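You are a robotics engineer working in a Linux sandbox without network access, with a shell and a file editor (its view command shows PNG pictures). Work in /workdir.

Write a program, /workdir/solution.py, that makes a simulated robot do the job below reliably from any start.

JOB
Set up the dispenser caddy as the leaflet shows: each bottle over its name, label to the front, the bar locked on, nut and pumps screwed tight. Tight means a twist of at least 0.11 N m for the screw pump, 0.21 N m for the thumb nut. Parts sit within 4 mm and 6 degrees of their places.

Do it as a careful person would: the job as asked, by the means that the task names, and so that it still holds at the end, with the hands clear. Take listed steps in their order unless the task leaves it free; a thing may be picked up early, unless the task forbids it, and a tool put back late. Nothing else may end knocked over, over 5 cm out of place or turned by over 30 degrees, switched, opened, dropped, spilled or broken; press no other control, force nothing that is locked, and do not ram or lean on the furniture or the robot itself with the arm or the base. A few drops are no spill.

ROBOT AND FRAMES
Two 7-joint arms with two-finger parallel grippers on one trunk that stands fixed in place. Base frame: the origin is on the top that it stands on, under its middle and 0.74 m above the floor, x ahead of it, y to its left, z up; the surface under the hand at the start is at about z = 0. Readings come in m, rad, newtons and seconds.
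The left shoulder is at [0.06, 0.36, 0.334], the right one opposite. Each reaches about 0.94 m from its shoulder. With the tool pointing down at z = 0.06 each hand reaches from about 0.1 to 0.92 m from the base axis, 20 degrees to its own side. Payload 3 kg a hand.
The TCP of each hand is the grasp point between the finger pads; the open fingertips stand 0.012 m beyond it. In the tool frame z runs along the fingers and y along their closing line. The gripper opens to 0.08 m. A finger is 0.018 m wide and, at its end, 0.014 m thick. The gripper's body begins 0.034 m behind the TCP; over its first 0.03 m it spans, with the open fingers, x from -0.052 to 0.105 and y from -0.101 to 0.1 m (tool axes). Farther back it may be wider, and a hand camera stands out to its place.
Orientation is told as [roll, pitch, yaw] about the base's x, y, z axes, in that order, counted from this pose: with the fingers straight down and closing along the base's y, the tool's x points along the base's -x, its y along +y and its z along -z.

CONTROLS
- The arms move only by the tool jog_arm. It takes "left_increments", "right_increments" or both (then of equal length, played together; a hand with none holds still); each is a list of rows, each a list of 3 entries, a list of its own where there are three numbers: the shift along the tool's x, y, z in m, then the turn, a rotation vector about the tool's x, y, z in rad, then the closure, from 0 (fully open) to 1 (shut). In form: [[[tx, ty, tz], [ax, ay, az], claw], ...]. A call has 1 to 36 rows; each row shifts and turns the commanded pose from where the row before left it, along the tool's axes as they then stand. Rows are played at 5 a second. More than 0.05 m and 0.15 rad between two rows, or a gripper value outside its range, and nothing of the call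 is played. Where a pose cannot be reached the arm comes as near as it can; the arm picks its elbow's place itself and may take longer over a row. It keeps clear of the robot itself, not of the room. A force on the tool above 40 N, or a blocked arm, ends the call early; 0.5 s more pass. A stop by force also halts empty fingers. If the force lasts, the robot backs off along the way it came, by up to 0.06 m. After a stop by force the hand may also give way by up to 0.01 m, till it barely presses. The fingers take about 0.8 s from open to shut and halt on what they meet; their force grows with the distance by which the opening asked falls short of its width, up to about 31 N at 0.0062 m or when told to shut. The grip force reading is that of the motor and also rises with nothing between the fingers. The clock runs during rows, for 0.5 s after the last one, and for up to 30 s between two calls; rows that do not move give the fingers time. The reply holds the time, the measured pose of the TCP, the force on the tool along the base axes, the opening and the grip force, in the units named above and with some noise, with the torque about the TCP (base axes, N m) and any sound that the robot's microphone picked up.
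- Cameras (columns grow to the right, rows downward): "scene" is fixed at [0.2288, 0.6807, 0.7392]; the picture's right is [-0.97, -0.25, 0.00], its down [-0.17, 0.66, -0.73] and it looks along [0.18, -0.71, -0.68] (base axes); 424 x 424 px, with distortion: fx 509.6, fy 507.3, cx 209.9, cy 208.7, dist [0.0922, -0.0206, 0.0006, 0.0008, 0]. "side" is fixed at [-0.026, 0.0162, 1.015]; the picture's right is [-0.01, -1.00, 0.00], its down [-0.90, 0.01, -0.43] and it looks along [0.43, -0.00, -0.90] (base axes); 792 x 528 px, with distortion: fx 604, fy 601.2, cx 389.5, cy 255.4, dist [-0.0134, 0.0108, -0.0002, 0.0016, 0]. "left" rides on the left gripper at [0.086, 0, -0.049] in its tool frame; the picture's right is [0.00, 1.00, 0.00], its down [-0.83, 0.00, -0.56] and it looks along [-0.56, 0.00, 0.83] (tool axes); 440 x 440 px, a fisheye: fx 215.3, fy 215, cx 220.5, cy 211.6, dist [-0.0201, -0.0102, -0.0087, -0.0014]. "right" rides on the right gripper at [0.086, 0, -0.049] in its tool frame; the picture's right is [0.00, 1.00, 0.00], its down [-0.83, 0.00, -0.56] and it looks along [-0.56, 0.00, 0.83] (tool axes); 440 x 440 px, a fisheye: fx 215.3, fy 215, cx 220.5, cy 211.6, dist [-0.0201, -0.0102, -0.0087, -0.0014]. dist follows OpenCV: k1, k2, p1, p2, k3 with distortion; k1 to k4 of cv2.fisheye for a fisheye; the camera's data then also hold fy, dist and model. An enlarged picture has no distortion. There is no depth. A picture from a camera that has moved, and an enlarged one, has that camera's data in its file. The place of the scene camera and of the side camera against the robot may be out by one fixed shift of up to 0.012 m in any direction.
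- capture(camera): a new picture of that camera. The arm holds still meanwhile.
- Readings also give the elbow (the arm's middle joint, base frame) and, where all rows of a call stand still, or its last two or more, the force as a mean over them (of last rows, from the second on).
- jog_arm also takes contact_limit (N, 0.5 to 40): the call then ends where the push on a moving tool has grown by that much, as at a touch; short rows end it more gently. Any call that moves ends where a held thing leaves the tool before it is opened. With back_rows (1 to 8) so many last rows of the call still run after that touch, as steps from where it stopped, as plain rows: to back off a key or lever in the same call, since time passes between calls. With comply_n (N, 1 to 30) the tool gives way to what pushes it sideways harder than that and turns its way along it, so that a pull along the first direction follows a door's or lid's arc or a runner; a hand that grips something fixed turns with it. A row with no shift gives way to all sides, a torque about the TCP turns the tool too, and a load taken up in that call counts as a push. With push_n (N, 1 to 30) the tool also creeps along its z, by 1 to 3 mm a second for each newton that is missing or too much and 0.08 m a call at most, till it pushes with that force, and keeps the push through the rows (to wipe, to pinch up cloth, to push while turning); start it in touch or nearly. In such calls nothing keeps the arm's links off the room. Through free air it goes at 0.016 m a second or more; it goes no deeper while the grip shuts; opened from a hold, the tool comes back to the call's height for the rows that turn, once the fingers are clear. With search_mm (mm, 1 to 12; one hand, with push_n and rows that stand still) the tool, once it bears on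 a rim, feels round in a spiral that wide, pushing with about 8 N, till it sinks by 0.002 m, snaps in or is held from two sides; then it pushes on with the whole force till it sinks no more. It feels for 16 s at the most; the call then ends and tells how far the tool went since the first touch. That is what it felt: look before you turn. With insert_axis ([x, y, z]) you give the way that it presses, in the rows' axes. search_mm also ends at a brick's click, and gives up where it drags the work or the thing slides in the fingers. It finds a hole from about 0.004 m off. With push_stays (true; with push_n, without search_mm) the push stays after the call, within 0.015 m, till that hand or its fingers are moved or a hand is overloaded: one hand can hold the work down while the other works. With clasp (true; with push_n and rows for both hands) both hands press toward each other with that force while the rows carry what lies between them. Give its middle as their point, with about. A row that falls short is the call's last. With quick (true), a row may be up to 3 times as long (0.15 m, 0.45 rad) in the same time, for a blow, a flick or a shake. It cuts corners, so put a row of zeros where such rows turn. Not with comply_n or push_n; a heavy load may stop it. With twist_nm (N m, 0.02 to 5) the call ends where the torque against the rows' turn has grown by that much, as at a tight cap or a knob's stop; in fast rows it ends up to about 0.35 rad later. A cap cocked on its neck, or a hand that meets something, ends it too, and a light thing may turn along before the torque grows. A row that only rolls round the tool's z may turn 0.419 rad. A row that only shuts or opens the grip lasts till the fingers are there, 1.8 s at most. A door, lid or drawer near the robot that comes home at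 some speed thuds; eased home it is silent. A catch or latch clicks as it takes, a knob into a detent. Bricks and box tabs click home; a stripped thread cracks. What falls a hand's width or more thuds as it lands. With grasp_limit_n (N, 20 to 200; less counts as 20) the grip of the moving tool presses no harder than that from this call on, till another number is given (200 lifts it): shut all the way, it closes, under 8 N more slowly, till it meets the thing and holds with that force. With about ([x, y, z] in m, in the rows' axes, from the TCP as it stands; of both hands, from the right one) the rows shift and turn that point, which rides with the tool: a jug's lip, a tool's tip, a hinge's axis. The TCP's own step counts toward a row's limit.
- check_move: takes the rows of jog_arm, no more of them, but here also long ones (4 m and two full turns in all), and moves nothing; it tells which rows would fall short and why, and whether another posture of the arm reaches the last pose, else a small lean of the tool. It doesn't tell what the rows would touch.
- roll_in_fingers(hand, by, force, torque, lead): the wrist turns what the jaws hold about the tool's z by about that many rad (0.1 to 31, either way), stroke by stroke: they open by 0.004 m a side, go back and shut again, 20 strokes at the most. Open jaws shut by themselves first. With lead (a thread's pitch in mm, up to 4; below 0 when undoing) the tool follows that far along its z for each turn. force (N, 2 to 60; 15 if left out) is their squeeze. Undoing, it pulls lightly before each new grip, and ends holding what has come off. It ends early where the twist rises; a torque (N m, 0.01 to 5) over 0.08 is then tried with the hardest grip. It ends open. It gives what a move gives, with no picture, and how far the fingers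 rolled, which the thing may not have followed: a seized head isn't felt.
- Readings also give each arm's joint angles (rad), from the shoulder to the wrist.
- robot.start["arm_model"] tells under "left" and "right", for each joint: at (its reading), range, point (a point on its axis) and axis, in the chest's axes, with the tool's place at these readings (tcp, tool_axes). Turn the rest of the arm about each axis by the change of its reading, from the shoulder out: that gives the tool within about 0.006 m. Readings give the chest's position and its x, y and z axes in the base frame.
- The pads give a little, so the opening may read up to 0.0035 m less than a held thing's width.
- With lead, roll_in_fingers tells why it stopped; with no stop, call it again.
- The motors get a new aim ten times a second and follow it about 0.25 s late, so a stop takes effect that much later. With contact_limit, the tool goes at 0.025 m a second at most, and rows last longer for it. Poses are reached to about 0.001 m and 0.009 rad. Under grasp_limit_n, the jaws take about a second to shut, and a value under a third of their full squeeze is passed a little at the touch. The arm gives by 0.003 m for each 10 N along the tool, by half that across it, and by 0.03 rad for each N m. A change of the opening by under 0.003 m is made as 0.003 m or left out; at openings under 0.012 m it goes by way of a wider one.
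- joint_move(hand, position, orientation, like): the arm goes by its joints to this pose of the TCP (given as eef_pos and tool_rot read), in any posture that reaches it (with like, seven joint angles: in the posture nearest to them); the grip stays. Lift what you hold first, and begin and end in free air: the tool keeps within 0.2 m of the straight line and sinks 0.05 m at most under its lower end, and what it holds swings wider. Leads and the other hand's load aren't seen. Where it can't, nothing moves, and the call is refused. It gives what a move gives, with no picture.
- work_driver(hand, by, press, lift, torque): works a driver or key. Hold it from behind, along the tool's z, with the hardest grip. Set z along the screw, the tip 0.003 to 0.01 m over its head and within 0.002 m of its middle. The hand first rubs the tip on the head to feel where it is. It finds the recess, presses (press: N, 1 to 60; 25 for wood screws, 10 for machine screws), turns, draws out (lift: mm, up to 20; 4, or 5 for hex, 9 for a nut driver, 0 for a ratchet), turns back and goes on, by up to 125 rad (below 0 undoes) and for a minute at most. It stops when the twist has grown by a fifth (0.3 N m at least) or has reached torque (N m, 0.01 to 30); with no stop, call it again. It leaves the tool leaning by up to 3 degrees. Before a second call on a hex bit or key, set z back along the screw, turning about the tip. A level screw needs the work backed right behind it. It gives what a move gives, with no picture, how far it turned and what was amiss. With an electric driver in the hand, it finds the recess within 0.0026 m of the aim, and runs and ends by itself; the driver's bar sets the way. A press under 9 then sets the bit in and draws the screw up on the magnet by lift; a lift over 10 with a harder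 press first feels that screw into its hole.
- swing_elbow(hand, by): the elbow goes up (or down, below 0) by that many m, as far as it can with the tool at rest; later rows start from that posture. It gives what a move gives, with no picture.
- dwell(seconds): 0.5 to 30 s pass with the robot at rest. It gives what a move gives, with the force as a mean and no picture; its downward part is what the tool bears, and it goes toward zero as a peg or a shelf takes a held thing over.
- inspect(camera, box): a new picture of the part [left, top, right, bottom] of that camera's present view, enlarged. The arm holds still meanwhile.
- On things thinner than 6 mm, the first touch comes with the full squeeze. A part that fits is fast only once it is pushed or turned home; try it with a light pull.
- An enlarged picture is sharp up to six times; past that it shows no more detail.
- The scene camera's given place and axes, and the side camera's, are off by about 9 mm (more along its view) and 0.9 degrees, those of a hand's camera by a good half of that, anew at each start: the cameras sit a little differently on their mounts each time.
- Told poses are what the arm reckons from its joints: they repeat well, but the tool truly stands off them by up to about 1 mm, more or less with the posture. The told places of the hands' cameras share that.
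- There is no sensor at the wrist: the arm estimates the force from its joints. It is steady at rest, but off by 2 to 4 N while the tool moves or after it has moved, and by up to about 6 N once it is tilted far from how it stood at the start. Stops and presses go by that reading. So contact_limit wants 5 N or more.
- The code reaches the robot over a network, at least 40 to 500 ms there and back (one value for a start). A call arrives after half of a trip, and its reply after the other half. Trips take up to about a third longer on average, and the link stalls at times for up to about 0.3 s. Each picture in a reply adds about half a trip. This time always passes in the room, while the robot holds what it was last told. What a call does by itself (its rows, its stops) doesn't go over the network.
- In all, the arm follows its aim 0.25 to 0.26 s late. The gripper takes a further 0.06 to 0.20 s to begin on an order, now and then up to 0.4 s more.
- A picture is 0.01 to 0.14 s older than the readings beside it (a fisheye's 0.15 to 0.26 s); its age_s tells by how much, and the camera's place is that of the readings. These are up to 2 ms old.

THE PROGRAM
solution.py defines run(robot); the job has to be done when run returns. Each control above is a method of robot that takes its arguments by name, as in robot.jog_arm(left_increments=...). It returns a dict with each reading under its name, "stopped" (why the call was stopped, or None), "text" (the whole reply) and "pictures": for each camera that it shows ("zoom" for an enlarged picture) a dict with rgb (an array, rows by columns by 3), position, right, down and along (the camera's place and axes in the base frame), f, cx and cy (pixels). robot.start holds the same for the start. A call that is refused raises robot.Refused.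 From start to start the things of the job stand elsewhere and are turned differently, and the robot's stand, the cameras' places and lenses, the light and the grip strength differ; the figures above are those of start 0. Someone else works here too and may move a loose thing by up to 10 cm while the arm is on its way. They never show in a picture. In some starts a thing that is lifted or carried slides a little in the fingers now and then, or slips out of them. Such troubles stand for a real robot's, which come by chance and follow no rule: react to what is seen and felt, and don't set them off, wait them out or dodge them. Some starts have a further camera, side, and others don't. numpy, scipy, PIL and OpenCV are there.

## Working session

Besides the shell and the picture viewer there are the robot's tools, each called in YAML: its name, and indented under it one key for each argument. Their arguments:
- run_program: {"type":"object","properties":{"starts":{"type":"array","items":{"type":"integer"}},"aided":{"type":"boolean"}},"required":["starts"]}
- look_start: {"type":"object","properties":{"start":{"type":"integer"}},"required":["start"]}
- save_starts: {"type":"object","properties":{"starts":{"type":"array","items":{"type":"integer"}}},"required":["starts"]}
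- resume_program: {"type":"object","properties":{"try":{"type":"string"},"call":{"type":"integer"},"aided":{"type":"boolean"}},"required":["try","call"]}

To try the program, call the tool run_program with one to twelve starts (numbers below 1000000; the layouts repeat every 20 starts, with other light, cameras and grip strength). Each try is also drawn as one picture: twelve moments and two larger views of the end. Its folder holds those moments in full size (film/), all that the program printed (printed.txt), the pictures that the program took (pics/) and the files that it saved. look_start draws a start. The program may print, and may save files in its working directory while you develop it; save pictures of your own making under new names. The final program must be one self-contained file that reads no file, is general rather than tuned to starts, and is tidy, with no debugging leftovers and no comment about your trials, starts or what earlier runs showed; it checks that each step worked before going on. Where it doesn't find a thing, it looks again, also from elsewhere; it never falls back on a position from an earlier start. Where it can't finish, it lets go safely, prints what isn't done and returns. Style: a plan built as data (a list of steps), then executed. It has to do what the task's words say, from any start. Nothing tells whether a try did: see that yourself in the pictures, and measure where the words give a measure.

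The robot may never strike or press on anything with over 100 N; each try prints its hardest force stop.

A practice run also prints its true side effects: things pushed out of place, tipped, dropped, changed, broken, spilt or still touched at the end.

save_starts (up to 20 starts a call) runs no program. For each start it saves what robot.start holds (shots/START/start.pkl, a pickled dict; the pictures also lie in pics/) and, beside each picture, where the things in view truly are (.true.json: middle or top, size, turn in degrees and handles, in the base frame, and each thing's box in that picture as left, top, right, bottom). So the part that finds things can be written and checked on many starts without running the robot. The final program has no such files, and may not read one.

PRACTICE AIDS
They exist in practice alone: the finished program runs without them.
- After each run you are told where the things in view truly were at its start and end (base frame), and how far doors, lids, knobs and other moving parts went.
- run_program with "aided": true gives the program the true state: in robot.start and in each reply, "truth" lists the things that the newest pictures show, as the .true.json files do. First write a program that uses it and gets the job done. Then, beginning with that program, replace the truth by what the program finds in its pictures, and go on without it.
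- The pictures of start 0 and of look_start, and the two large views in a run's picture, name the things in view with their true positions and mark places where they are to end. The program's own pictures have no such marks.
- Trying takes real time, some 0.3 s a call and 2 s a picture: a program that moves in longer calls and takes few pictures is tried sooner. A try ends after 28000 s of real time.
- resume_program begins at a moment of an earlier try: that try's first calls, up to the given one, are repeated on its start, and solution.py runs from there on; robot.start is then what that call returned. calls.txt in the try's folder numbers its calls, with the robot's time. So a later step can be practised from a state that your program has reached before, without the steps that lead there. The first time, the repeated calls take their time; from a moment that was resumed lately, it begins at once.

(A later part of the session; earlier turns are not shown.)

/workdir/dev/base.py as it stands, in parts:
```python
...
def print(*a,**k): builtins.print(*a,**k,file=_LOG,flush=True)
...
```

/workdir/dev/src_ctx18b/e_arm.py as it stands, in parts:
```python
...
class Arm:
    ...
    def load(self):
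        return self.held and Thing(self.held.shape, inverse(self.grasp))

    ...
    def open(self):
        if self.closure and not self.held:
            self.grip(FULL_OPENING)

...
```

```bash
cd /workdir && for s in 262 256 249 261; do echo == $s; cat runs/083_start$s/printed.txt; ls runs/083_start$s; done; cat dev/calls.py; sed -n 1,215p src/b_models.py
```

```text
== 262
done: find the things on the table
done: stand the shampoo over its name, label to the front
done: stand the conditioner over its name, label to the front
done: stand the body wash over its name, label to the front
trouble: the bar has slipped
done: lay the bar over the necks and the stud
trouble: the nut has slipped
trouble: the nut has slipped
trouble: the nut has slipped
trouble: the nut or the caddy is not where it was
trouble: the nut or the caddy is not where it was
trouble: the nut or the caddy is not where it was
trouble: the nut or the caddy is not where it was
NOT DONE: screw the nut tight
NOT DONE: screw a pump tight on the shampoo
NOT DONE: screw a pump tight on the conditioner
NOT DONE: screw a pump tight on the body wash
NOT DONE: check the finished caddy
calls.txt
film
film.png
pics
printed.txt
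solution.py
== 256
done: find the things on the table
done: stand the shampoo over its name, label to the front
done: stand the conditioner over its name, label to the front
trouble: the body wash bottle has slipped
done: stand the body wash over its name, label to the front
trouble: the bar has slipped
done: lay the bar over the necks and the stud
trouble: the left arm was stopped: stopped in row 20 (left hand): the force on the tool passed its limit at 40 N (the readings are from after the stop); the commanded pose is now the measured one
done: screw the nut tight
done: screw a pump tight on the shampoo
done: screw a pump tight on the conditioner
done: screw a pump tight on the body wash
done: check the finished caddy
calls.txt
film
film.png
pics
printed.txt
solution.py
== 249
done: find the things on the table
done: stand the shampoo over its name, label to the front
done: stand the conditioner over its name, label to the front
done: stand the body wash over its name, label to the front
done: lay the bar over the necks and the stud
trouble: the nut is not where it was
done: screw the nut tight
done: screw a pump tight on the shampoo
trouble: the right arm was stopped: stopped (right hand): the force on the tool passed its limit at 48 N (the readings are from after the stop); the commanded pose is now the measured one
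done: screw a pump tight on the body wash
done: screw a pump tight on the conditioner
done: check the finished caddy
calls.txt
film
film.png
pics
printed.txt
solution.py
== 261
done: find the things on the table
done: stand the shampoo over its name, label to the front
done: stand the conditioner over its name, label to the front
done: stand the body wash over its name, label to the front
done: lay the bar over the necks and the stud
done: screw the nut tight
done: screw a pump tight on the shampoo
done: screw a pump tight on the conditioner
done: screw a pump tight on the body wash
done: check the finished caddy
calls.txt
film
film.png
pics
printed.txt
solution.py
import sys,numpy as np
from harness import records
np.set_printoptions(precision=4,suppress=True,linewidth=220)
run,a,b=sys.argv[1],int(sys.argv[2]),int(sys.argv[3])
for i,(n,k,r) in enumerate(records(f'../runs/{run}/calls.pkl')):
    if i>b: break
    if i>=a and n not in('check_move','inspect','capture'):
        h=k.get('hand') or ('left' if 'left_increments' in k else 'right' if 'right_increments' in k else h)
        rows=k.get(h+'_increments')
        print(i,n,h[0],len(rows) if rows else '',{x:y for x,y in k.items() if 'incr' not in x and x not in('like','position','orientation','hand')},r.get(h+'_eef_pos'),r.get(h+'_tool_rot'),'F',r.get(h+'_contact_force'),'T',r.get(h+'_wrist_torque'),'w',r.get(h+'_gripper_width'),r.get(h+'_finger_force'),(r.get('stopped') or '')[:40])
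    elif n=='jog_arm': h='left' if 'left_increments' in k else 'right'
    elif 'hand' in k: h=k['hand']
# ------------------------------------------------------------------ models
# Each thing stands on its own z = 0; x runs along the caddy towards the post, -y is the front.

POCKETS = {'shampoo': -0.096, 'conditioner': -0.026, 'body wash': 0.044}
POST = 0.112
POCKET_FLOOR, CADDY_TOP, POST_TOP, BAR_TOP, STUD_TOP = 0.008, 0.024, 0.098, 0.104, 0.118
BAR_MIDDLE = 0.003
NUT_LOOSE, NUT_PITCH = 0.111, 0.00125
COLLAR_TIGHT, COLLAR_LOOSE, COLLAR_PITCH = 0.108, 0.114, 0.003
TUBE, TUBE_WIDTH = 0.078, 0.0048
STAND_HOLES, STAND_TOP = (-0.065, 0.0, 0.065), 0.094
LABEL = (-0.017, 0.017), (0.029, 0.066)
BOTTLE_HALF = 0.023
REST_TOP = 0.012
PUMP_ROLL = 1.17
FINGER_ROOM = 0.011
SHOULDERS = {'left': np.array([0.06, 0.36, 0.334]), 'right': np.array([0.06, -0.36, 0.334])}
CAMERA, CAMERA_SLANT = np.array([0.086, 0, -0.049]), 0.597


def square(half, z, x):
    return np.array([(x + i * half, j * half, z) for i, j in ((-1, -1), (1, -1), (1, 1), (-1, 1))])


def caddy_shape():
    stud = lathe([(0.0039, POST_TOP), (0.0039, STUD_TOP - 0.001), (0.003, STUD_TOP)], 'brass', POST, 16)
    return Shape([box(0.13, 0.034, (0, CADDY_TOP), 'dark'), rod(0.008, CADDY_TOP, POST_TOP, 'brass', POST), stud],
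                 [(square(0.0245, CADDY_TOP, x), Z) for x in POCKETS.values()])


def bottle_shape(colour):
    """The upright faces of a white bottle take on the colour of the table: they count as pale."""
    return Shape([box(BOTTLE_HALF, BOTTLE_HALF, (0, 0.090), 'pale' if colour == 'white' else colour, 0.0015),
                  lathe([(0.011, 0.090), (0.0114, 0.110), (0.0103, 0.112)], colour)], [(ring(0.0088, 0.112), Z)])


def bar_shape():
    holes = [(0.013, x - BAR_MIDDLE) for x in POCKETS.values()] + [(0.0048, POST - BAR_MIDDLE)]
    return Shape([box(0.123, 0.019, (0, 0.006), 'brass')],
                 [(ring(radius, z, x), facing) for radius, x in holes for z, facing in ((0, -Z), (0.006, Z))],
                 [ring(radius - 0.001, 0.003, x) for radius, x in holes])


def nut_shape():
    wheel = lathe([(0.014, 0.007), (0.0148, 0.008), (0.0148, 0.020), (0.014, 0.021)], 'brass')
    return Shape([wheel, rod(0.009, 0, 0.007, 'brass')], [(ring(0.0045, 0), -Z)], turned=True)


def pump_shape():
    """Its z = 0 is the underside of the collar."""
    head = lathe([(0.0088, 0.0293), (0.0094, 0.0303), (0.0094, 0.0394), (0.0083, 0.041)], 'brass')
    tube = lathe([(0.0012, -TUBE), (TUBE_WIDTH / 2, 0.004 - TUBE), (TUBE_WIDTH / 2, 0)], 'white', sides=12)
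    bend = (0.008, 0.0357, 0), (0.0247, 0.0357, 0), (0.0271, 0.0349, 0.63), (0.0291, 0.031, 1.26)
    spout = [apply(frame((0, -y, z), rotation((QUARTER + slant) * X)), ring(0.003, 0, sides=12))
             for y, z, slant in bend]
    return Shape([rod(0.0146, 0, 0.0183, 'brass'), rod(0.004, 0.0183, 0.0293, 'brass', sides=12), head,
                  Solid(np.vstack(spout[:2]), 'brass'), Solid(np.vstack(spout[1:]), 'brass'), tube], spacing=0.003)


def stand_shape():
    walls = [box(xs, 0.024, (0.01, 0.086), 'wood') for xs in ((-0.095, -0.086), (0.086, 0.095))]
    return Shape([box(0.095, 0.045, (0, 0.01), 'wood'), box(0.095, 0.024, (0.086, STAND_TOP), 'wood')] + walls,
                 [(ring(0.004, STAND_TOP, x, 12), Z) for x in STAND_HOLES])


def rest_shape():
    ends = [box(xs, 0.026, (0, 0.012), 'wood') for xs in ((-0.0745, -0.0665), (0.0665, 0.0745))]
    return Shape([box(0.0665, 0.004, (0, 0.012), 'wood')] + ends)


def leaflet_shape():
    outline = ((-0.096, 0), (0.089, 0.265), (0.096, 0))
    return Shape([Solid([(x, y, z) for x in (-0.21, 0.21) for y, z in outline], 'print')], spacing=0.01)


@lru_cache(None)
def hand_shape(millimetres):
    """The gripper at an opening, in the tool's frame."""
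    solids = [box(0.021, 0.101, (-0.055, -0.034)), box(0.032, 0.103, (-0.108, -0.048)),
              box((-0.052, -0.03), 0.03, (-0.092, -0.046)), box((0.074, 0.106), 0.015, (-0.078, -0.04)),
              box((0.03, 0.09), 0.009, (-0.13, -0.066)), rod(0.052, -0.26, -0.105, sides=12)]
    for side in (-1, 1):
        def slab(half, inner, outer, z):
            return [(x, side * (millimetres / 2000 + y), z) for x in (-half, half) for y in (inner, outer)]
        solids += [Solid(slab(0.009, 0, 0.014, 0.012) + slab(0.009, 0, 0.015, -0.007)),
                   Solid(slab(0.0095, 0.007, 0.016, -0.004) + slab(0.0105, 0.017, 0.032, -0.022)),
                   Solid(slab(0.0105, 0.011, 0.032, -0.022) + slab(0.0105, 0.011, 0.034, -0.036))]
    return Shape(solids)


def hand_at(pose, opening):
    return Thing(hand_shape(round(opening * 1000)), pose)


def limb(a, b, radius):
    return Thing(Shape([rod(radius, 0, np.linalg.norm(b - a), sides=8)]), frame(a, rotation(turn_onto(Z, b - a))))


def robot_body():
    """The feet of both arms and the mast between them."""
    foot = Shape([rod(0.07, 0, 0.42, sides=12), box((-0.155, 0.04), 0.095, (0, 0.11))], spacing=0.012)
    mast = Shape([rod(0.055, 0, 0.04, sides=12), box((-0.04, 0.045), 0.035, (0, 0.7))], spacing=0.008)
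    return [Thing(foot, frame(shoulder * (1, 1, 0))) for shoulder in SHOULDERS.values()] + [Thing(mast, frame())]


@dataclass
class Grip:
    """A point of a part at which the fingers can close on it."""
    spot: np.ndarray
    width: float
    sides: int      # from how many ways round its z they can come
    room: float = FINGER_ROOM   # how much wider they open

    @property
    def round(self):
        return self.sides > 4


@dataclass
class Pinch(Grip):
    """A grip for cramped places: the fingers close along one line of the part, and stay short of the spot."""
    line: tuple = (0, 0, 1)
    backs: tuple = (0,)


@dataclass(eq=False)
class Item(Thing):
    """A thing on the table, with what is known about finding and handling it."""
    name: str = ''
    rests: tuple = (frame(),)   # the poses in which it rests, but for their place and yaw
    twins: tuple = ()           # changes of its pose that are hard to tell from afar
    same: tuple = (frame(),)    # changes of its pose that leave its shape as it is
    grips: tuple = ()           # the best first
    pinch: Pinch = None
    pointer: np.ndarray = None  # points of it that show how it is turned
    goals: tuple = ()           # the places in which it is to end
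    tries: list = field(default_factory=list)   # the arms and poses with which it has been reached for

    @property
    def sides(self):
        return self.grips[0].sides if self.grips else 0

    @property
    def spot(self):
        return self.grips[0].spot if self.grips else self.shape.middle

    def grip(self, grasp):
        """The grip that goes with a grasp, a pose of the hand in the part's frame."""
        if self.pinch and abs(grasp[:3, 1] @ self.pinch.line) > 0.7:
            return self.pinch
        return min(self.grips, key=lambda grip: np.linalg.norm(apply(grasp, 0.003 * Z) - grip.spot))

    def width(self, grasp):
        return self.grip(grasp).width

    def opening(self, grasp):
        return self.width(grasp) + self.grip(grasp).room

    def hides_pointer(self, grasp):
        """Whether the hand's camera sees nothing of its pointer with a grasp."""
        if self.pointer is None:
            return False
        eye, screens = apply(grasp, CAMERA), [Thing(self.shape, frame()), hand_at(grasp, self.width(grasp))]
        return not unhidden(eye, self.pointer + 0.005 * unit(eye - self.pointer), screens, 0.001).any()

    def drift(self, pose):
        """How far its parts are from where another pose has them."""
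        return np.linalg.norm(apply(pose, self.shape.corners) - self.corners, axis=1).max()

    def tried(self, arm, hand):
        return sum(other is arm and np.dot(separation(pose, hand), (1, 0.1)) < 0.04 for other, pose in self.tries)


def lying(shape, roll=0.0, slope=0.0):
    """The pose of a shape on the table, its z along -y."""
    pose = spin((QUARTER - slope) * X) @ spin(roll * Z)
    return shifted(pose, -lowest(shape, pose) * Z)


def overturned(shape):
    return frame(shape.high[2] * Z, rotation(HALF * X))


def make_bottle(name, colour):
    shape = bottle_shape(colour)
    grips = [Grip(z * Z, 2 * BOTTLE_HALF, 4) for z in (0.085, 0.07, 0.045, 0.02)]
    return Item(shape, name=name + ' bottle', rests=(frame(), lying(shape)), same=[spin(a * Z) for a in angles(4)],
                grips=grips + [Grip(0.103 * Z, 0.0228, 12)])


def make_bar():
    """Where there is no room beside it, the fingertips go into two of its holes."""
    shape = bar_shape()
    return Item(shape, name='bar', rests=(frame(), frame(REST_TOP * Z)), same=(frame(), overturned(shape)),
                twins=[frame(z * Z) @ spin(a * Z) for z in (0, -REST_TOP, REST_TOP) for a in (0, HALF)][1:],
                grips=[Grip(np.array([x, 0, 0.004]), 0.038, 2) for x in (0.006, -0.064, 0.075)],
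                pinch=Pinch(np.array([0.006, 0, 0.0125]), 0.048, 2, 0.008, X, (0, 0.0012, 0.0025, 0.0038, 0.005)))


def make_nut():
    shape = nut_shape()
    rests = frame(), overturned(shape), lying(shape), lying(shape, slope=-TURN / 24), lying(shape, slope=0.63)
    return Item(shape, name='nut', rests=rests, same=[spin(a * Z) for a in angles(12)],
                grips=[Grip(z * Z, 0.03, 12) for z in (0.0145, 0.0075)])


def make_pump():
    shape = pump_shape()
    grips = [Grip(z * Z, 0.0295 if z > 0 else TUBE_WIDTH, 12) for z in (0.016, 0.01, -0.03, -0.05, -0.068)]
    return Item(shape, name='pump', rests=[lying(shape, roll) for roll in (-PUMP_ROLL, PUMP_ROLL)],
                twins=[spin(a * Z) for a in angles(8)[1:]], grips=grips,
                pinch=Pinch(0.0205 * Z, 0.041, 2, backs=(0.0163,)),
                pointer=np.array([(0, -y, 0.0357) for y in (0.021, 0.025, 0.029)]))
```

```bash
cd /workdir && grep -n -i "passed its limit" runs/083_start256/calls.txt runs/083_start249/calls.txt | cut -c1-400; sed -n 1,5p runs/083_start256/calls.txt | cut -c1-300; wc -l runs/083_start2{56,49,62}/calls.txt
```

```text
1 1.6 s jog_arm
2 3.4 s jog_arm
3 5.6 s joint_move
4 7.1 s joint_move
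5 8.4 s joint_move
 1518 runs/083_start256/calls.txt
 1437 runs/083_start249/calls.txt
  799 runs/083_start262/calls.txt
 3754 total
```

```bash
cd /workdir && awk '{printf "%s:%s:%s ", $1,$2,substr($4,1,3)} NR%14==0{print ""}' runs/083_start256/calls.txt | sed -n 36,75p
```

```text
491:709.0:che 492:710.2:jog 493:711.3:dwe 494:713.5:joi 495:714.6:dwe 496:714.7:cap 497:714.8:ins 498:719.0:jog 499:720.0:jog 500:720.9:jog 501:722.3:jog 502:723.4:dwe 503:731.0:jog 504:732.0:jog 
505:733.1:dwe 506:734.3:jog 507:737.2:jog 508:738.4:dwe 509:738.4:cap 510:738.5:ins 511:739.1:che 512:739.1:che 513:739.9:jog 514:741.1:dwe 515:745.9:joi 516:747.1:dwe 517:747.1:cap 518:747.2:ins 
519:751.2:jog 520:752.4:jog 521:753.4:jog 522:754.7:jog 523:756.0:dwe 524:763.5:jog 525:764.9:jog 526:766.0:dwe 527:767.2:jog 528:770.1:jog 529:771.3:dwe 530:771.3:cap 531:771.5:ins 532:772.3:che 
533:772.3:che 534:773.1:jog 535:774.2:dwe 536:779.1:joi 537:780.3:dwe 538:780.3:cap 539:780.4:ins 540:784.4:jog 541:785.4:jog 542:786.7:jog 543:787.9:dwe 544:795.4:jog 545:796.8:jog 546:798.0:dwe 
547:799.1:jog 548:802.1:jog 549:803.2:dwe 550:803.3:cap 551:803.4:ins 552:803.9:che 553:804.0:che 554:804.7:jog 555:805.9:dwe 556:810.8:joi 557:811.9:dwe 558:812.0:cap 559:812.1:ins 560:816.1:jog 
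561:817.1:jog 562:818.5:jog 563:819.6:dwe 564:827.2:jog 565:829.0:jog 566:830.1:dwe 567:831.3:jog 568:834.2:jog 569:835.4:dwe 570:835.4:cap 571:835.5:ins 572:836.1:che 573:836.1:che 574:836.9:jog 
575:838.0:dwe 576:842.9:joi 577:844.1:dwe 578:844.1:cap 579:844.2:ins 580:848.4:jog 581:849.4:jog 582:850.8:jog 583:852.0:dwe 584:859.5:jog 585:860.9:jog 586:862.0:dwe 587:863.2:jog 588:866.1:jog 
589:867.3:dwe 590:867.3:cap 591:867.4:ins 592:868.0:che 593:868.0:che 594:868.8:jog 595:870.0:dwe 596:874.9:joi 597:876.0:dwe 598:876.0:cap 599:876.1:ins 600:880.4:jog 601:881.3:jog 602:882.3:jog 
603:883.6:jog 604:884.8:dwe 605:893.1:jog 606:894.5:jog 607:895.7:dwe 608:896.8:jog 609:899.9:jog 610:901.0:dwe 611:901.2:cap 612:901.3:ins 613:901.8:che 614:901.9:che 615:902.6:jog 616:903.8:dwe 
617:908.7:joi 618:909.8:dwe 619:909.9:cap 620:910.0:ins 621:914.2:jog 622:915.2:jog 623:916.2:jog 624:917.5:jog 625:918.7:dwe 626:926.2:jog 627:927.2:jog 628:928.4:dwe 629:929.5:jog 630:932.5:jog 
631:933.6:dwe 632:933.6:cap 633:933.7:ins 634:934.3:che 635:934.4:che 636:935.1:jog 637:936.2:dwe 638:941.1:joi 639:942.3:dwe 640:942.3:cap 641:942.4:ins 642:946.4:jog 643:947.4:jog 644:948.3:jog 
645:949.7:jog 646:950.8:dwe 647:958.5:jog 648:959.9:jog 649:961.0:dwe 650:962.2:jog 651:965.1:jog 652:966.3:dwe 653:966.3:cap 654:966.4:ins 655:967.0:che 656:967.1:che 657:967.8:jog 658:969.0:dwe 
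659:973.9:joi 660:975.0:dwe 661:975.1:cap 662:975.2:ins 663:979.4:jog 664:980.3:jog 665:981.3:jog 666:982.6:jog 667:983.8:dwe 668:991.8:jog 669:993.1:jog 670:994.3:dwe 671:995.4:jog 672:998.4:jog 
673:999.6:dwe 674:999.7:cap 675:999.8:ins 676:1000.3:che 677:1000.4:che 678:1001.1:jog 679:1002.3:dwe 680:1007.2:joi 681:1008.3:dwe 682:1008.4:cap 683:1008.5:ins 684:1012.5:jog 685:1013.7:jog 686:1014.8:dwe 
687:1023.0:jog 688:1024.0:jog 689:1025.1:dwe 690:1026.3:jog 691:1029.2:jog 692:1030.4:dwe 693:1030.4:cap 694:1030.5:ins 695:1031.0:che 696:1031.1:che 697:1031.8:jog 698:1033.0:dwe 699:1037.9:joi 700:1039.0:dwe 
701:1039.1:cap 702:1039.1:ins 703:1043.3:jog 704:1044.4:jog 705:1045.4:jog 706:1046.7:jog 707:1047.9:dwe 708:1055.5:jog 709:1056.8:jog 710:1058.0:dwe 711:1059.1:jog 712:1062.2:jog 713:1063.3:dwe 714:1063.3:cap 
715:1063.4:ins 716:1063.9:che 717:1064.0:che 718:1064.8:jog 719:1065.9:dwe 720:1070.8:joi 721:1072.0:dwe 722:1072.0:cap 723:1072.1:ins 724:1076.3:jog 725:1077.2:jog 726:1078.2:jog 727:1079.6:jog 728:1080.7:dwe 
729:1088.3:jog 730:1089.6:jog 731:1090.8:dwe 732:1092.0:jog 733:1094.9:jog 734:1096.0:dwe 735:1096.1:cap 736:1096.2:ins 737:1096.7:che 738:1096.7:che 739:1097.5:jog 740:1098.6:dwe 741:1102.2:joi 742:1103.3:dwe 
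743:1103.3:cap 744:1103.4:ins 745:1107.6:jog 746:1108.6:jog 747:1109.5:jog 748:1110.7:jog 749:1111.8:dwe 750:1117.8:jog 751:1118.7:jog 752:1119.9:dwe 753:1121.0:jog 754:1125.5:jog 755:1127.1:dwe 756:1128.3:jog 
757:1131.2:jog 758:1132.8:joi 759:1134.3:joi 760:1135.5:jog 761:1136.6:dwe 762:1137.8:dwe 763:1137.8:cap 764:1139.7:joi 765:1140.9:dwe 766:1140.9:cap 767:1143.4:joi 768:1145.1:joi 769:1147.3:joi 770:1148.5:dwe 
771:1148.5:cap 772:1151.0:joi 773:1152.2:dwe 774:1152.2:cap 775:1155.0:che 776:1156.9:joi 777:1158.8:joi 778:1160.0:dwe 779:1160.0:cap 780:1160.1:ins 781:1160.4:che 782:1162.3:joi 783:1164.3:joi 784:1165.4:dwe 
785:1165.5:cap 786:1165.5:ins 787:1166.7:che 788:1166.8:che 789:1168.7:jog 790:1169.8:dwe 791:1175.0:joi 792:1176.2:dwe 793:1176.2:cap 794:1176.3:ins 795:1180.7:jog 796:1181.6:jog 797:1182.6:jog 798:1183.8:jog 
799:1184.9:dwe 800:1186.2:jog 801:1187.2:jog 802:1188.3:dwe 803:1189.5:jog 804:1192.4:jog 805:1193.6:dwe 806:1193.6:cap 807:1193.7:ins 808:1194.2:che 809:1194.2:che 810:1195.0:jog 811:1196.1:dwe 812:1197.5:joi 
813:1198.6:dwe 814:1198.7:cap 815:1198.7:ins 816:1202.7:jog 817:1203.7:jog 818:1204.6:jog 819:1205.8:jog 820:1206.9:dwe 821:1208.1:jog 822:1209.1:jog 823:1210.2:dwe 824:1211.4:jog 825:1214.3:jog 826:1215.5:dwe 
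827:1215.5:cap 828:1215.6:ins 829:1216.1:che 830:1216.2:che 831:1216.9:jog 832:1218.1:dwe 833:1219.5:joi 834:1220.7:dwe 835:1220.7:cap 836:1220.8:ins 837:1224.8:jog 838:1225.7:jog 839:1226.7:jog 840:1227.8:jog 
841:1229.0:dwe 842:1230.3:jog 843:1231.2:jog 844:1232.4:dwe 845:1233.5:jog 846:1236.5:jog 847:1237.6:dwe 848:1237.7:cap 849:1237.8:ins 850:1238.5:che 851:1240.9:joi 852:1243.2:joi 853:1244.3:jog 854:1245.5:dwe 
855:1246.7:dwe 856:1246.7:cap 857:1246.8:ins 858:1247.1:che 859:1252.5:joi 860:1253.6:dwe 861:1253.7:cap 862:1253.8:ins 863:1258.8:che 864:1258.8:che 865:1258.9:che 866:1260.0:jog 867:1261.2:dwe 868:1263.4:joi 
869:1264.5:dwe 870:1264.5:cap 871:1264.6:ins 872:1268.5:jog 873:1269.5:jog 874:1270.4:jog 875:1271.4:jog 876:1272.5:dwe 877:1277.5:jog 878:1277.6:che 879:1281.4:joi 880:1282.6:dwe 881:1282.8:cap 882:1282.8:ins 
883:1288.3:jog 884:1289.4:dwe 885:1289.5:cap 886:1289.5:ins 887:1291.7:jog 888:1292.7:jog 889:1293.6:jog 890:1298.4:jog 891:1299.5:jog 892:1300.7:dwe 893:1301.8:jog 894:1304.8:jog 895:1305.1:che 896:1310.1:joi 
897:1311.3:jog 898:1312.4:dwe 899:1313.6:dwe 900:1313.6:cap 901:1313.7:ins 902:1314.0:che 903:1318.5:joi 904:1319.6:dwe 905:1319.6:cap 906:1319.7:ins 907:1323.0:che 908:1323.0:che 909:1324.2:jog 910:1325.3:dwe 
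911:1327.4:joi 912:1328.5:dwe 913:1328.6:cap 914:1328.6:ins 915:1333.6:jog 916:1334.5:jog 917:1335.5:jog 918:1336.8:jog 919:1338.0:dwe 920:1343.5:jog 921:1344.5:jog 922:1345.7:dwe 923:1346.8:jog 924:1349.8:jog 
925:1350.9:dwe 926:1351.0:cap 927:1351.0:ins 928:1352.0:che 929:1352.1:che 930:1352.8:jog 931:1354.0:dwe 932:1359.0:joi 933:1360.2:dwe 934:1360.2:cap 935:1360.3:ins 936:1365.3:jog 937:1366.2:jog 938:1367.2:jog 
939:1368.5:jog 940:1369.7:dwe 941:1375.2:jog 942:1376.6:jog 943:1377.8:dwe 944:1378.9:jog 945:1381.9:jog 946:1383.0:dwe 947:1383.1:cap 948:1383.2:ins 949:1384.1:che 950:1384.1:che 951:1384.9:jog 952:1386.0:dwe 
953:1391.0:joi 954:1392.1:dwe 955:1392.2:cap 956:1392.3:ins 957:1397.1:jog 958:1398.2:jog 959:1399.2:jog 960:1400.8:jog 961:1401.9:dwe 962:1407.5:jog 963:1408.6:jog 964:1409.8:dwe 965:1410.9:jog 966:1413.9:jog 
967:1415.0:dwe 968:1415.1:cap 969:1415.2:ins 970:1416.0:che 971:1416.1:che 972:1416.9:jog 973:1418.0:dwe 974:1423.0:joi 975:1424.2:dwe 976:1424.2:cap 977:1424.3:ins 978:1429.1:jog 979:1430.1:jog 980:1431.0:jog 
981:1432.4:jog 982:1433.5:dwe 983:1439.1:jog 984:1440.5:jog 985:1441.6:dwe 986:1442.8:jog 987:1445.7:jog 988:1446.9:dwe 989:1446.9:cap 990:1447.0:ins 991:1448.0:che 992:1448.1:che 993:1448.8:jog 994:1450.0:dwe 
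995:1451.2:joi 996:1452.3:dwe 997:1452.4:cap 998:1452.4:ins 999:1457.0:jog 1000:1458.0:jog 1001:1458.9:jog 1002:1460.3:jog 1003:1461.4:dwe 1004:1463.4:jog 1005:1464.3:jog 1006:1465.5:dwe 1007:1466.7:jog 1008:1469.6:jog 
1009:1470.8:dwe 1010:1470.8:cap 1011:1470.9:ins 1012:1471.9:che 1013:1471.9:che 1014:1472.7:jog 1015:1473.8:dwe 1016:1475.4:joi 1017:1476.5:dwe 1018:1476.6:cap 1019:1476.7:ins 1020:1481.2:jog 1021:1482.2:jog 1022:1483.2:jog 
1023:1484.5:jog 1024:1485.7:dwe 1025:1486.9:jog 1026:1487.6:jog 1027:1488.8:dwe 1028:1489.9:jog 1029:1492.9:jog 1030:1494.1:dwe 1031:1494.2:cap 1032:1494.2:ins 1033:1495.5:che 1034:1500.3:joi 1035:1501.4:jog 1036:1502.6:dwe 
1037:1503.7:dwe 1038:1503.9:cap 1039:1504.0:ins 1040:1504.2:che 1041:1510.1:joi 1042:1511.2:dwe 1043:1511.3:cap 1044:1511.4:ins 1045:1515.5:che 1046:1515.6:che 1047:1515.6:che 1048:1516.8:jog 1049:1517.9:dwe 1050:1520.6:joi 
```

```bash
cd /workdir && cat dev/exp_rock.py; cat build.sh; cat dev/mz.py; ls dev
```

```text
def rock_free(self, start):
    words = [float(w) for w in open('/workdir/dev/exp.txt').read().split()]
    depth = words[0]
    for a in words[1:] + [0]:
        self.go([backed(start, 0.014)], SLOW)
        if self.reading('contact_force')[2] > -8:
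            return
        low = backed(start, -depth)
        one, other = [backed(low, 0.02 * a) @ spin(side * a * X) for side in (1, -1)]
        self.go([low, one, one, one, low, other, other, other, low, start], SLOW)
    raise Trouble(f'a finger of the {self.side} hand is caught')
Arm.rock_free = rock_free

def run(robot):
    import pickle
    base = pickle.load(open('/workdir/shots/0/start.pkl', 'rb'))
    class Spy:
        Refused = robot.Refused
        start = {**base, **robot.start}
        def __getattr__(s, name):
            def f(**k):
                r = getattr(robot, name)(**k)
                print(name, len(k.get(H + '_increments', ())), r[H+'_eef_pos'], r[H+'_tool_rot'], 'F', r[H+'_contact_force'], 'w', r[H+'_gripper_width'], (r.get('stopped') or '')[:16])
                return r
            return f
    H = min(('left', 'right'), key=lambda h: Spy.start[h + '_eef_pos'][2])
    arm = Rig(Spy()).arms[H]
    print(H, arm.pose[:3, 3], arm.reading('contact_force'), arm.opening)
    arm.closure = 1 - 0.0409 / 0.08
    try: arm.let_go()
    except Trouble as t: print(t)
#!/bin/bash
# build.sh [final]
cd /workdir; cat src/[a-z]_*.py > solution.py
[ "$1" = final ] || printf "\n\nimport sys; sys.path.insert(0,'/workdir/dev'); import harness; run = harness.wrapped(globals())\n" >> solution.py
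python3 -m py_compile solution.py && wc -l solution.py
import glob,cv2,numpy as np,sys
run='/workdir/runs/'+sys.argv[1]; a,b=map(int,sys.argv[2:4]); kind=sys.argv[4] if len(sys.argv)>4 else 'zoom'; S=int(sys.argv[5]) if len(sys.argv)>5 else 200; W=1800//S
T={int(l.split()[0]):float(l.split()[1]) for l in open(run+'/calls.txt')}
ims=[]
for n,p in sorted((int(p.split('/')[-1].split('_')[0]),p) for p in glob.glob(run+'/pics/*.png')):
    if a<=n<=b and (kind=='all' or ('zoom' in p)==(kind=='zoom')):
        im=cv2.resize(cv2.imread(p),(S,S),interpolation=cv2.INTER_AREA); cv2.putText(im,f'{n} {T.get(n,0):.0f}s',(3,14),0,.45,(0,255,255),1); ims.append(im)
print(len(ims))
while len(ims)%W: ims.append(ims[0]*0)
cv2.imwrite('/workdir/dev/v/a.png',np.vstack([np.hstack(ims[i:i+W]) for i in range(0,len(ims),W)]))
__pycache__
backs.py
base.py
bench.py
bench2.py
cal_a.py
calls.py
cls.py
col.py
col2.py
d1.py
d10.py
d11.py
d12.py
d13.py
d14.py
d15.py
d16.py
d2.py
d3.py
d4.py
d5.py
d6.py
d7.py
d8.py
d9.py
dims.py
dims2.py
dims3.py
drop.py
drops.sh
e1.py
ed.py
exp.txt
exp_rock.py
exp_search.py
exp_torque.py
exp_unstick.py
extra_pinch.txt
final_v1.py
final_v2.py
final_v3.py
final_v4.py
final_v5.py
final_v6.py
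harness.py
held.pkl
heldset.py
holes.py
hooks.py
kin.py
lab1.py
lab2.py
lab3.py
lg.sh
lib.py
mont.py
mount14.pkl
mounts.pkl
moved.py
mz.py
names.py
nudges.py
nutend.py
nutturn.py
pre1.py
pre2.py
refused.py
resume.txt
runsim.sh
show.py
sim.py
src_ctx15
src_ctx16
src_ctx17
src_ctx18
src_ctx18b
t1.py
t10.py
t11.py
t12.py
t13.py
t14.py
t15.py
t16.py
t17.py
t18.py
t19.py
t19b.py
t2.py
t20.py
t21.py
t22.py
t23.py
t24.py
t3.py
t4.py
t5.py
t6.py
t7.py
t8.py
t9.py
tq.py
trace.py
v
```

```bash
cd /workdir && python3 - <<'E'
L=[l.split() for l in open('runs/083_start249/calls.txt')]
for i in range(1,len(L)):
    if L[i][3]=='dwell' and float(L[i][1])-float(L[i-1][1])>1.45: print(L[i-1],L[i])
E
awk '{printf "%s:%s:%s ", $1,$2,substr($4,1,3)} NR%14==0{print ""}' runs/083_start249/calls.txt | sed -n 64,82p; ls runs/083_start249/film
```

```text
['368', '552.9', 's', 'inspect'] ['369', '554.9', 's', 'dwell']
['1164', '1764.2', 's', 'joint_move'] ['1165', '1765.8', 's', 'dwell']
['1436', '2146.1', 's', 'joint_move'] ['1437', '2147.7', 's', 'dwell']
883:1356.1:jog 884:1357.3:dwe 885:1358.5:joi 886:1359.7:dwe 887:1359.8:cap 888:1360.0:ins 889:1364.5:jog 890:1365.5:jog 891:1366.5:jog 892:1367.7:jog 893:1368.9:dwe 894:1374.5:jog 895:1375.9:jog 896:1377.1:dwe 
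897:1378.3:jog 898:1381.2:jog 899:1382.5:dwe 900:1382.6:cap 901:1382.7:ins 902:1385.2:joi 903:1387.0:joi 904:1388.7:joi 905:1388.8:che 906:1389.0:che 907:1389.8:jog 908:1391.0:dwe 909:1392.9:joi 910:1395.0:joi 
911:1396.2:dwe 912:1396.4:cap 913:1396.6:ins 914:1401.1:jog 915:1402.1:jog 916:1403.1:jog 917:1404.3:jog 918:1405.5:dwe 919:1411.1:jog 920:1412.5:jog 921:1413.7:dwe 922:1415.0:jog 923:1418.0:jog 924:1419.1:dwe 
925:1419.2:cap 926:1419.4:ins 927:1420.2:che 928:1420.3:che 929:1421.1:jog 930:1422.3:dwe 931:1423.7:joi 932:1428.7:joi 933:1429.9:dwe 934:1430.0:cap 935:1430.2:ins 936:1434.8:jog 937:1435.8:jog 938:1436.8:jog 
939:1438.0:jog 940:1439.2:dwe 941:1444.8:jog 942:1446.3:jog 943:1447.5:dwe 944:1448.6:jog 945:1451.6:jog 946:1452.8:dwe 947:1452.9:cap 948:1453.1:ins 949:1454.0:che 950:1454.1:che 951:1454.9:jog 952:1456.1:dwe 
953:1457.7:joi 954:1462.7:joi 955:1463.9:dwe 956:1464.0:cap 957:1464.1:ins 958:1468.8:jog 959:1469.8:jog 960:1470.8:jog 961:1472.0:jog 962:1473.2:dwe 963:1478.8:jog 964:1480.0:jog 965:1481.2:dwe 966:1482.4:jog 
967:1485.4:jog 968:1486.6:dwe 969:1486.7:cap 970:1486.8:ins 971:1487.7:che 972:1487.8:che 973:1488.6:jog 974:1489.8:dwe 975:1491.1:joi 976:1496.2:joi 977:1497.4:dwe 978:1497.5:cap 979:1497.6:ins 980:1501.9:jog 
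981:1502.9:jog 982:1503.9:jog 983:1505.1:jog 984:1506.3:dwe 985:1508.3:jog 986:1509.3:jog 987:1510.5:dwe 988:1511.7:jog 989:1514.7:jog 990:1516.0:dwe 991:1516.0:cap 992:1516.2:ins 993:1517.6:che 994:1517.7:che 
995:1518.5:jog 996:1519.7:dwe 997:1521.0:joi 998:1522.5:joi 999:1523.7:dwe 1000:1523.8:cap 1001:1524.0:ins 1002:1528.3:jog 1003:1529.3:jog 1004:1530.4:jog 1005:1531.4:jog 1006:1532.6:dwe 1007:1534.5:jog 1008:1535.5:jog 
1009:1536.7:dwe 1010:1537.9:jog 1011:1540.9:jog 1012:1542.1:dwe 1013:1542.2:cap 1014:1542.3:ins 1015:1545.5:joi 1016:1547.5:joi 1017:1547.6:che 1018:1550.0:joi 1019:1552.4:joi 1020:1553.6:jog 1021:1554.8:dwe 1022:1556.0:dwe 
1023:1556.1:cap 1024:1556.2:ins 1025:1556.6:che 1026:1562.5:joi 1027:1563.7:dwe 1028:1563.8:cap 1029:1563.9:ins 1030:1568.3:che 1031:1568.4:che 1032:1568.5:che 1033:1569.6:jog 1034:1570.8:dwe 1035:1574.1:joi 1036:1575.3:dwe 
1037:1575.4:cap 1038:1575.5:ins 1039:1579.7:jog 1040:1580.7:jog 1041:1581.7:jog 1042:1582.7:jog 1043:1583.9:dwe 1044:1588.9:jog 1045:1589.0:che 1046:1590.9:joi 1047:1592.8:joi 1048:1594.0:dwe 1049:1594.1:cap 1050:1594.3:ins 
1051:1599.3:jog 1052:1600.5:dwe 1053:1600.6:cap 1054:1600.8:ins 1055:1602.6:jog 1056:1603.6:jog 1057:1604.5:jog 1058:1609.1:jog 1059:1610.1:jog 1060:1611.3:dwe 1061:1612.5:jog 1062:1615.5:jog 1063:1615.8:che 1064:1617.3:joi 
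1065:1618.6:jog 1066:1619.8:dwe 1067:1621.0:dwe 1068:1621.0:cap 1069:1621.2:ins 1070:1621.6:che 1071:1625.9:joi 1072:1627.1:dwe 1073:1627.1:cap 1074:1627.3:ins 1075:1629.9:che 1076:1630.0:che 1077:1631.4:jog 1078:1632.6:dwe 
1079:1633.8:joi 1080:1635.0:dwe 1081:1635.1:cap 1082:1635.3:ins 1083:1639.8:jog 1084:1640.8:jog 1085:1641.8:jog 1086:1643.0:jog 1087:1644.2:dwe 1088:1649.8:jog 1089:1650.8:jog 1090:1652.0:dwe 1091:1653.4:jog 1092:1656.5:jog 
1093:1657.7:dwe 1094:1657.8:cap 1095:1657.9:ins 1096:1659.0:che 1097:1659.1:che 1098:1659.9:jog 1099:1661.1:dwe 1100:1662.5:joi 1101:1667.6:joi 1102:1668.8:dwe 1103:1668.8:cap 1104:1669.0:ins 1105:1673.7:jog 1106:1675.1:jog 
1107:1676.3:dwe 1108:1682.0:jog 1109:1683.2:jog 1110:1684.4:dwe 1111:1685.6:jog 1112:1688.6:jog 1113:1689.8:dwe 1114:1689.9:cap 1115:1690.0:ins 1116:1691.1:che 1117:1691.2:che 1118:1692.0:jog 1119:1693.2:dwe 1120:1695.4:joi 
1121:1700.4:joi 1122:1701.6:dwe 1123:1701.7:cap 1124:1701.8:ins 1125:1706.4:jog 1126:1707.4:jog 1127:1708.4:jog 1128:1709.6:jog 1129:1710.8:dwe 1130:1716.4:jog 1131:1717.4:jog 1132:1718.6:dwe 1133:1719.8:jog 1134:1722.7:jog 
1135:1723.9:dwe 1136:1724.0:cap 1137:1724.3:ins 1138:1725.2:che 1139:1725.3:che 1140:1726.1:jog 1141:1727.4:dwe 1142:1730.4:joi 1143:1735.4:joi 1144:1736.7:dwe 1145:1736.8:cap 1146:1736.9:ins 1147:1741.3:jog 1148:1742.3:jog 
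00_0s.png
01_70s.png
02_113s.png
03_217s.png
04_348s.png
05_485s.png
06_756s.png
07_990s.png
08_1225s.png
09_1510s.png
10_1764s.png
11_2148s.png
```

```bash
cd /workdir && awk '$1>=1140 && $1<=1185 {printf "%s:%s:%s ", $1,$2,substr($4,1,3)}' runs/083_start249/calls.txt; echo; ls runs/083_start249/pics | grep -E "^11[4-9]|^12[01]" | grep png | head -40; python3 -c "
from PIL import Image
print(Image.open('runs/083_start249/film/10_1764s.png').size)"
```

```text
1140:1726.1:jog 1141:1727.4:dwe 1142:1730.4:joi 1143:1735.4:joi 1144:1736.7:dwe 1145:1736.8:cap 1146:1736.9:ins 1147:1741.3:jog 1148:1742.3:jog 1149:1743.3:jog 1150:1744.5:jog 1151:1745.7:dwe 1152:1751.3:jog 1153:1752.7:jog 1154:1753.9:dwe 1155:1755.1:jog 1156:1758.1:jog 1157:1759.3:dwe 1158:1759.4:cap 1159:1759.5:ins 1160:1760.6:che 1161:1760.7:che 1162:1761.5:jog 1163:1762.7:dwe 1164:1764.2:joi 1165:1765.8:dwe 1166:1767.2:jog 1167:1770.0:joi 1168:1771.6:joi 1169:1773.3:joi 1170:1775.0:joi 1171:1776.2:jog 1172:1777.5:dwe 1173:1778.6:dwe 1174:1778.8:cap 1175:1780.8:joi 1176:1782.0:dwe 1177:1782.1:cap 1178:1784.0:joi 1179:1785.8:joi 1180:1787.3:joi 1181:1788.5:jog 1182:1789.7:dwe 1183:1790.8:dwe 1184:1790.9:cap 1185:1792.9:joi 
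1140_zoom.png
1152_right.png
1153_zoom.png
1161_right.png
1162_zoom.png
1173_right.png
1174_zoom.png
1182_right.png
1183_zoom.png
118_left.png
1195_right.png
1196_zoom.png
119_zoom.png
1204_right.png
1205_zoom.png
1217_right.png
1218_zoom.png
(640, 400)
```

View /workdir/runs/083_start249/film/10_1764s.png

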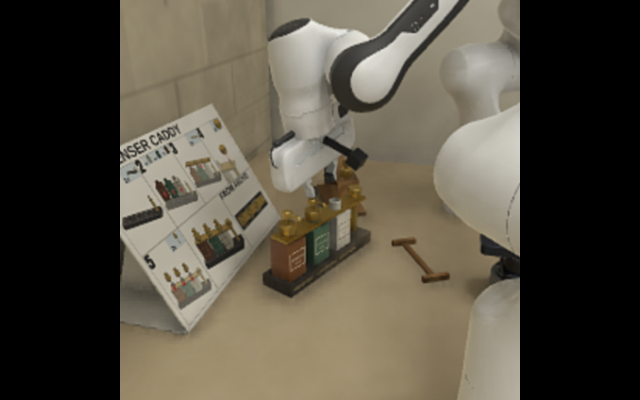

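```bash
cd /workdir/dev && ls ../runs/*/calls.pkl | wc -l; ls ../runs/*/calls.pkl | tail -40 | xargs -n4; sed -n 1,80p harness.py; cat lib.py | head -40
```

```text
17
../runs/023_start13/calls.pkl ../runs/027_start13/calls.pkl ../runs/027_start3/calls.pkl ../runs/027_start9/calls.pkl
../runs/029_start10/calls.pkl ../runs/030_start19/calls.pkl ../runs/031_start14/calls.pkl ../runs/034_start14/calls.pkl
../runs/035_start10/calls.pkl ../runs/045_start40/calls.pkl ../runs/046_start46/calls.pkl ../runs/048_start36/calls.pkl
../runs/050_start79/calls.pkl ../runs/054_start120/calls.pkl ../runs/055_start111/calls.pkl ../runs/058_start166/calls.pkl
../runs/059_start166/calls.pkl
"""dev only: wraps the program's namespace with logging; also replays logs offline"""
import pickle,time,os,sys,traceback,builtins,numpy as np,cv2
np.set_printoptions(precision=2,suppress=True,linewidth=220)
TN={'caddy':'dispenser caddy','bar':'locking bar','nut':'thumb nut','pump':'screw pump'}
def pack(r):
    r=dict(r); r['pictures']={k:dict(p,rgb=cv2.imencode('.png',np.asarray(p['rgb']))[1]) for k,p in (r.get('pictures') or {}).items()}; return r
def unpack(r):
    r=dict(r); r['pictures']={k:dict(p,rgb=cv2.imdecode(p['rgb'],1)) for k,p in r['pictures'].items()}; return r
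def records(path):
    with open(path,'rb') as f:
        while True:
            try: yield pickle.load(f)
            except (EOFError,pickle.UnpicklingError): return
class Stop(BaseException): pass
class Proxy:
    def __init__(s,robot,out,save=True):
        s.r=robot; s.Refused=robot.Refused; s.n=0; s.out=out; s.truth={}; s.t=0
        s.f=open('calls.pkl','wb') if save else None
        s.start=s.note('start',{},robot.start)
    def note(s,name,k,r):
        if s.f: pickle.dump((name,k,pack(r)),s.f); s.f.flush()
        if r.get('truth') and r.get('pictures'):
            for n in {t['name'] for t in r['truth']}:
                new=[t for t in r['truth'] if t['name']==n]
                s.truth[n]=new+([t for t in s.truth.get(n,[]) if all(np.linalg.norm(np.subtract(t['centre'],u['centre']))>.02 for u in new)][:3-len(new)] if n=='screw pump' else [])
        s.t=r.get('t',s.t)
        return {k:v for k,v in r.items() if k!='truth'}
    def __getattr__(s,name):
        def f(**k):
            s.n+=1
            try: r=getattr(s.r,name)(**k)
            except s.Refused as e:
                s.out('REFUSED',name,e)
                if s.f: pickle.dump((name,k,dict(refused=str(e),pictures={})),s.f)
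                raise
            if isinstance(s.r,Replay): s.n=s.r.i
            ex=[x for x in r['text'].split('\n') if x.strip() and not x.startswith(('left_','right_','chest','t:','head pan','truth','stops so far')) and 'joints allow' not in x and 'every row' not in x and not x.startswith('hardest press') and 'another posture' not in x and not(name=='check_move' and s.n%8)]
            if ex and name not in('capture','inspect'):
                h=k.get('hand') or ('left' if 'left_increments' in k else 'right')
                s.out('   >',name,h[0],r.get(h+'_eef_pos'),r.get(h+'_contact_force'),' | '.join(ex).replace("the force on the tool changed by as much as was asked; the commanded pose now lies on the row's line, as far along as the tool got",'CONTACT')[:230])
            return s.note(name,k,r)
        return f
class Replay:
    class Refused(Exception): pass
    def __init__(s,path,stop=10**9):
        s.R=list(records(path)); s.i=0; s.start=unpack(s.R[0][2]); s.stop=stop
    def __getattr__(s,name):
        def f(**k):
            while name!='check_move' and s.i+1<len(s.R) and s.R[s.i+1][0]=='check_move': s.i+=1
            if s.i+1>=min(len(s.R),s.stop+1): raise Stop('end of log')
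            if s.R[s.i+1][0]!=name:
                if name=='check_move': return dict(text='every row is in reach')
                raise Stop(f'diverged at {s.i+1}: {name} vs {s.R[s.i+1][0]}')
            s.i+=1; r=s.R[s.i][2]
            if 'refused' in r: raise s.Refused(r['refused'])
            return unpack(r)
        return f
def instrument(g,robot,save=True,logfile='log.txt'):
    F=open(logfile,'w') if logfile else sys.stdout; t0=time.time(); P=None
    def out(*a): builtins.print(f'[{P.n if P else 0:4d} {P.t if P else 0:5.0f} {time.time()-t0:4.0f}]',*a,file=F,flush=True)
    P=Proxy(robot,out,save); g['P']=P; g['out']=out
    def pr(*a):
        out('##',*a)
        if isinstance(a[-1],Exception) and not isinstance(a[-1],g['Trouble']): out('BUG',traceback.format_exc())
        if save and not str(a[0]).startswith('done'): builtins.print(P.n,*a)
    g['print']=pr
    def err(item,pose=None):
        pose=item.pose if pose is None else pose
        if pose is None: return 'None'
        m=g['apply'](pose,(item.shape.low+item.shape.high)/2); T=P.truth.get(TN.get(item.name,item.name)); tilt=np.degrees(g['tilt_of'](pose)); yaw=np.degrees(g['heading'](pose[:3,0]))
        s=f'{(pose[:3,3]*1e3).round(1)} y{yaw:.0f} t{tilt:.1f}'
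        if T:
            t=min(T,key=lambda t:np.linalg.norm(t['centre']-m)); s+=f' err{((m-t["centre"])*1e3).round(1)} dy{(yaw-t["yaw"]+180)%360-180:.0f} T{t["tilt"]}'
        return s
    g['err']=err; last={}
    def wrap(owner,name,after=None,before=None):
        fn=owner[name] if isinstance(owner,dict) else getattr(owner,name)
        def w(*a,**k):
            if before: before(*a,**k)
            r=fn(*a,**k)
import sys,glob,pickle,time,os
for _f in sorted(glob.glob('/workdir/src/[a-z]_*.py')): exec(compile(open(_f).read(),_f,'exec'))
np.set_printoptions(precision=2,suppress=True,linewidth=200)
def draw(view,things,scene=None,sc=2,col=(0,0,255)):
    im=cv2.resize(view.rgb[:,:,::-1].astype(np.uint8),None,fx=sc,fy=sc,interpolation=cv2.INTER_CUBIC)
    for t in things:
        U,N,O,J=visible_edges(view,t,(scene or Scene(list(things))).without(t))
        for u,o in zip(U,O): cv2.circle(im,tuple(np.round(((u+.5)*sc-.5)*8).astype(int)),5,col if o else (255,0,0),-1,cv2.LINE_AA,3)
    return im
def grid(ims,cols):
    ims=list(ims); ims+=[ims[0]*0]*(-len(ims)%cols); return np.vstack([np.hstack(ims[i:i+cols]) for i in range(0,len(ims),cols)])
lg=lambda T:np.r_[T[:3,3]*1e3,rotation_vector(T[:3,:3])*1e3]
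```

```bash
cd /workdir/dev && ls ../runs/083_start249/pics | sort -n | awk -F_ '$1>1190 && $1<1300' | grep -v zoom | xargs; cat ../runs/083_start249/pics/1195_right.json; python3 - <<'E'
import pickle
s=pickle.load(open('/workdir/shots/9/start.pkl','rb'))
print(s['arm_model']['right']['range'])
E
sed -n 1,110p ../src/a_geom.py
```

```text
1195_right.json 1195_right.png 1204_right.json 1204_right.png 1217_right.json 1217_right.png 1234_left.json 1234_left.png 1237_left.json 1237_left.png 1244_right.json 1244_right.png 1247_right.json 1247_right.png 1252_right.json 1252_right.png 1257_right.json 1257_right.png 1266_right.json 1266_right.png 1277_right.json 1277_right.png 1281_right.json 1281_right.png 1297_right.json 1297_right.png
{"position": [0.2937, 0.0334, 0.2428], "right": [0.4157, 0.9094, 0.0015], "down": [0.7524, -0.3449, 0.5612], "along": [0.5108, -0.2323, -0.8277], "f": 215.3, "cx": 220.5, "cy": 211.6, "fy": 215.0, "dist": [-0.0201, -0.0102, -0.0087, -0.0014], "model": "fisheye", "age_s": 0.254}[[-2.86234, 2.86234], [-1.72788, 1.72788], [-2.86234, 2.86234], [0.10472, 3.03687], [-2.86234, 2.86234], [-0.57596, 3.12414], [-3.64774, 2.07694]]
"""Set up the dispenser caddy: bottles, locking bar, thumb nut and pumps.

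The hand cameras find each thing by its coloured silhouette and then place it by its edges.
The job is a list of steps (PLAN, at the end); every step is checked before the next begins.
Lengths are in metres, angles in radians, poses are 4 x 4 matrices.
"""
import heapq
import itertools
from dataclasses import dataclass, field, replace
from functools import cached_property, lru_cache, partial

import cv2
import numpy as np
from scipy.ndimage import gaussian_filter1d
from scipy.optimize import least_squares
from scipy.spatial import ConvexHull
from scipy.spatial.transform import Rotation

# ------------------------------------------------------------------- poses

X, Y, Z = np.eye(3)
TURN = 2 * np.pi
HALF, QUARTER = TURN / 2, TURN / 4
DOWN = np.diag([-1.0, 1.0, -1.0])


def rotation(vector):
    return cv2.Rodrigues(np.array(vector, float))[0]


def rotation_vector(matrix):
    return Rotation.from_matrix(matrix).as_rotvec()


def frame(position=(0, 0, 0), axes=None):
    pose = np.eye(4)
    pose[:3, 3] = position
    if axes is not None:
        pose[:3, :3] = axes
    return pose


def spin(vector):
    return frame(axes=rotation(vector))


def standing(position, yaw):
    return frame(position, rotation(yaw * Z))


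def inverse(pose):
    return frame(-pose[:3, :3].T @ pose[:3, 3], pose[:3, :3].T)


def apply(pose, points):
    return np.asarray(points, float) @ pose[:3, :3].T + pose[:3, 3]


def shifted(pose, offset):
    return frame(pose[:3, 3] + offset, pose[:3, :3])


def nudged(pose, step, pivot):
    """The pose turned by step[3:] about a pivot and shifted by step[:3], in base axes."""
    turn = rotation(step[3:])
    return frame(pivot + turn @ (pose[:3, 3] - pivot) + step[:3], turn @ pose[:3, :3])


def step_between(a, b, pivot):
    """The step that nudges pose a into pose b."""
    change = b @ inverse(a)
    return np.r_[apply(change, pivot) - pivot, rotation_vector(change[:3, :3])]


def separation(a, b):
    """Distance and angle between two poses."""
    step = step_between(a, b, a[:3, 3])
    return np.linalg.norm(step[:3]), np.linalg.norm(step[3:])


def between(a, b, length, angle):
    """Poses on the straight way from a (left out) to b, at most this length and angle apart."""
    step = step_between(a, b, a[:3, 3])
    count = int(max(np.linalg.norm(step[:3]) / length, np.linalg.norm(step[3:]) / angle)) + 1
    return [nudged(a, step * (i + 1) / count, a[:3, 3]) for i in range(count)]


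def along_path(poses, length, angle):
    return [pose for a, b in zip(poses, poses[1:]) for pose in between(a, b, length, angle)]


def wrap(angle):
    return (angle + HALF) % TURN - HALF


def heading(vector):
    return np.arctan2(vector[1], vector[0])


def compass(angle):
    return np.array([np.cos(angle), np.sin(angle), 0.0])


def angles(count):
    return np.arange(count) * TURN / count


def tilt_of(pose):
    return np.arccos(np.clip(pose[2, 2], -1, 1))
```

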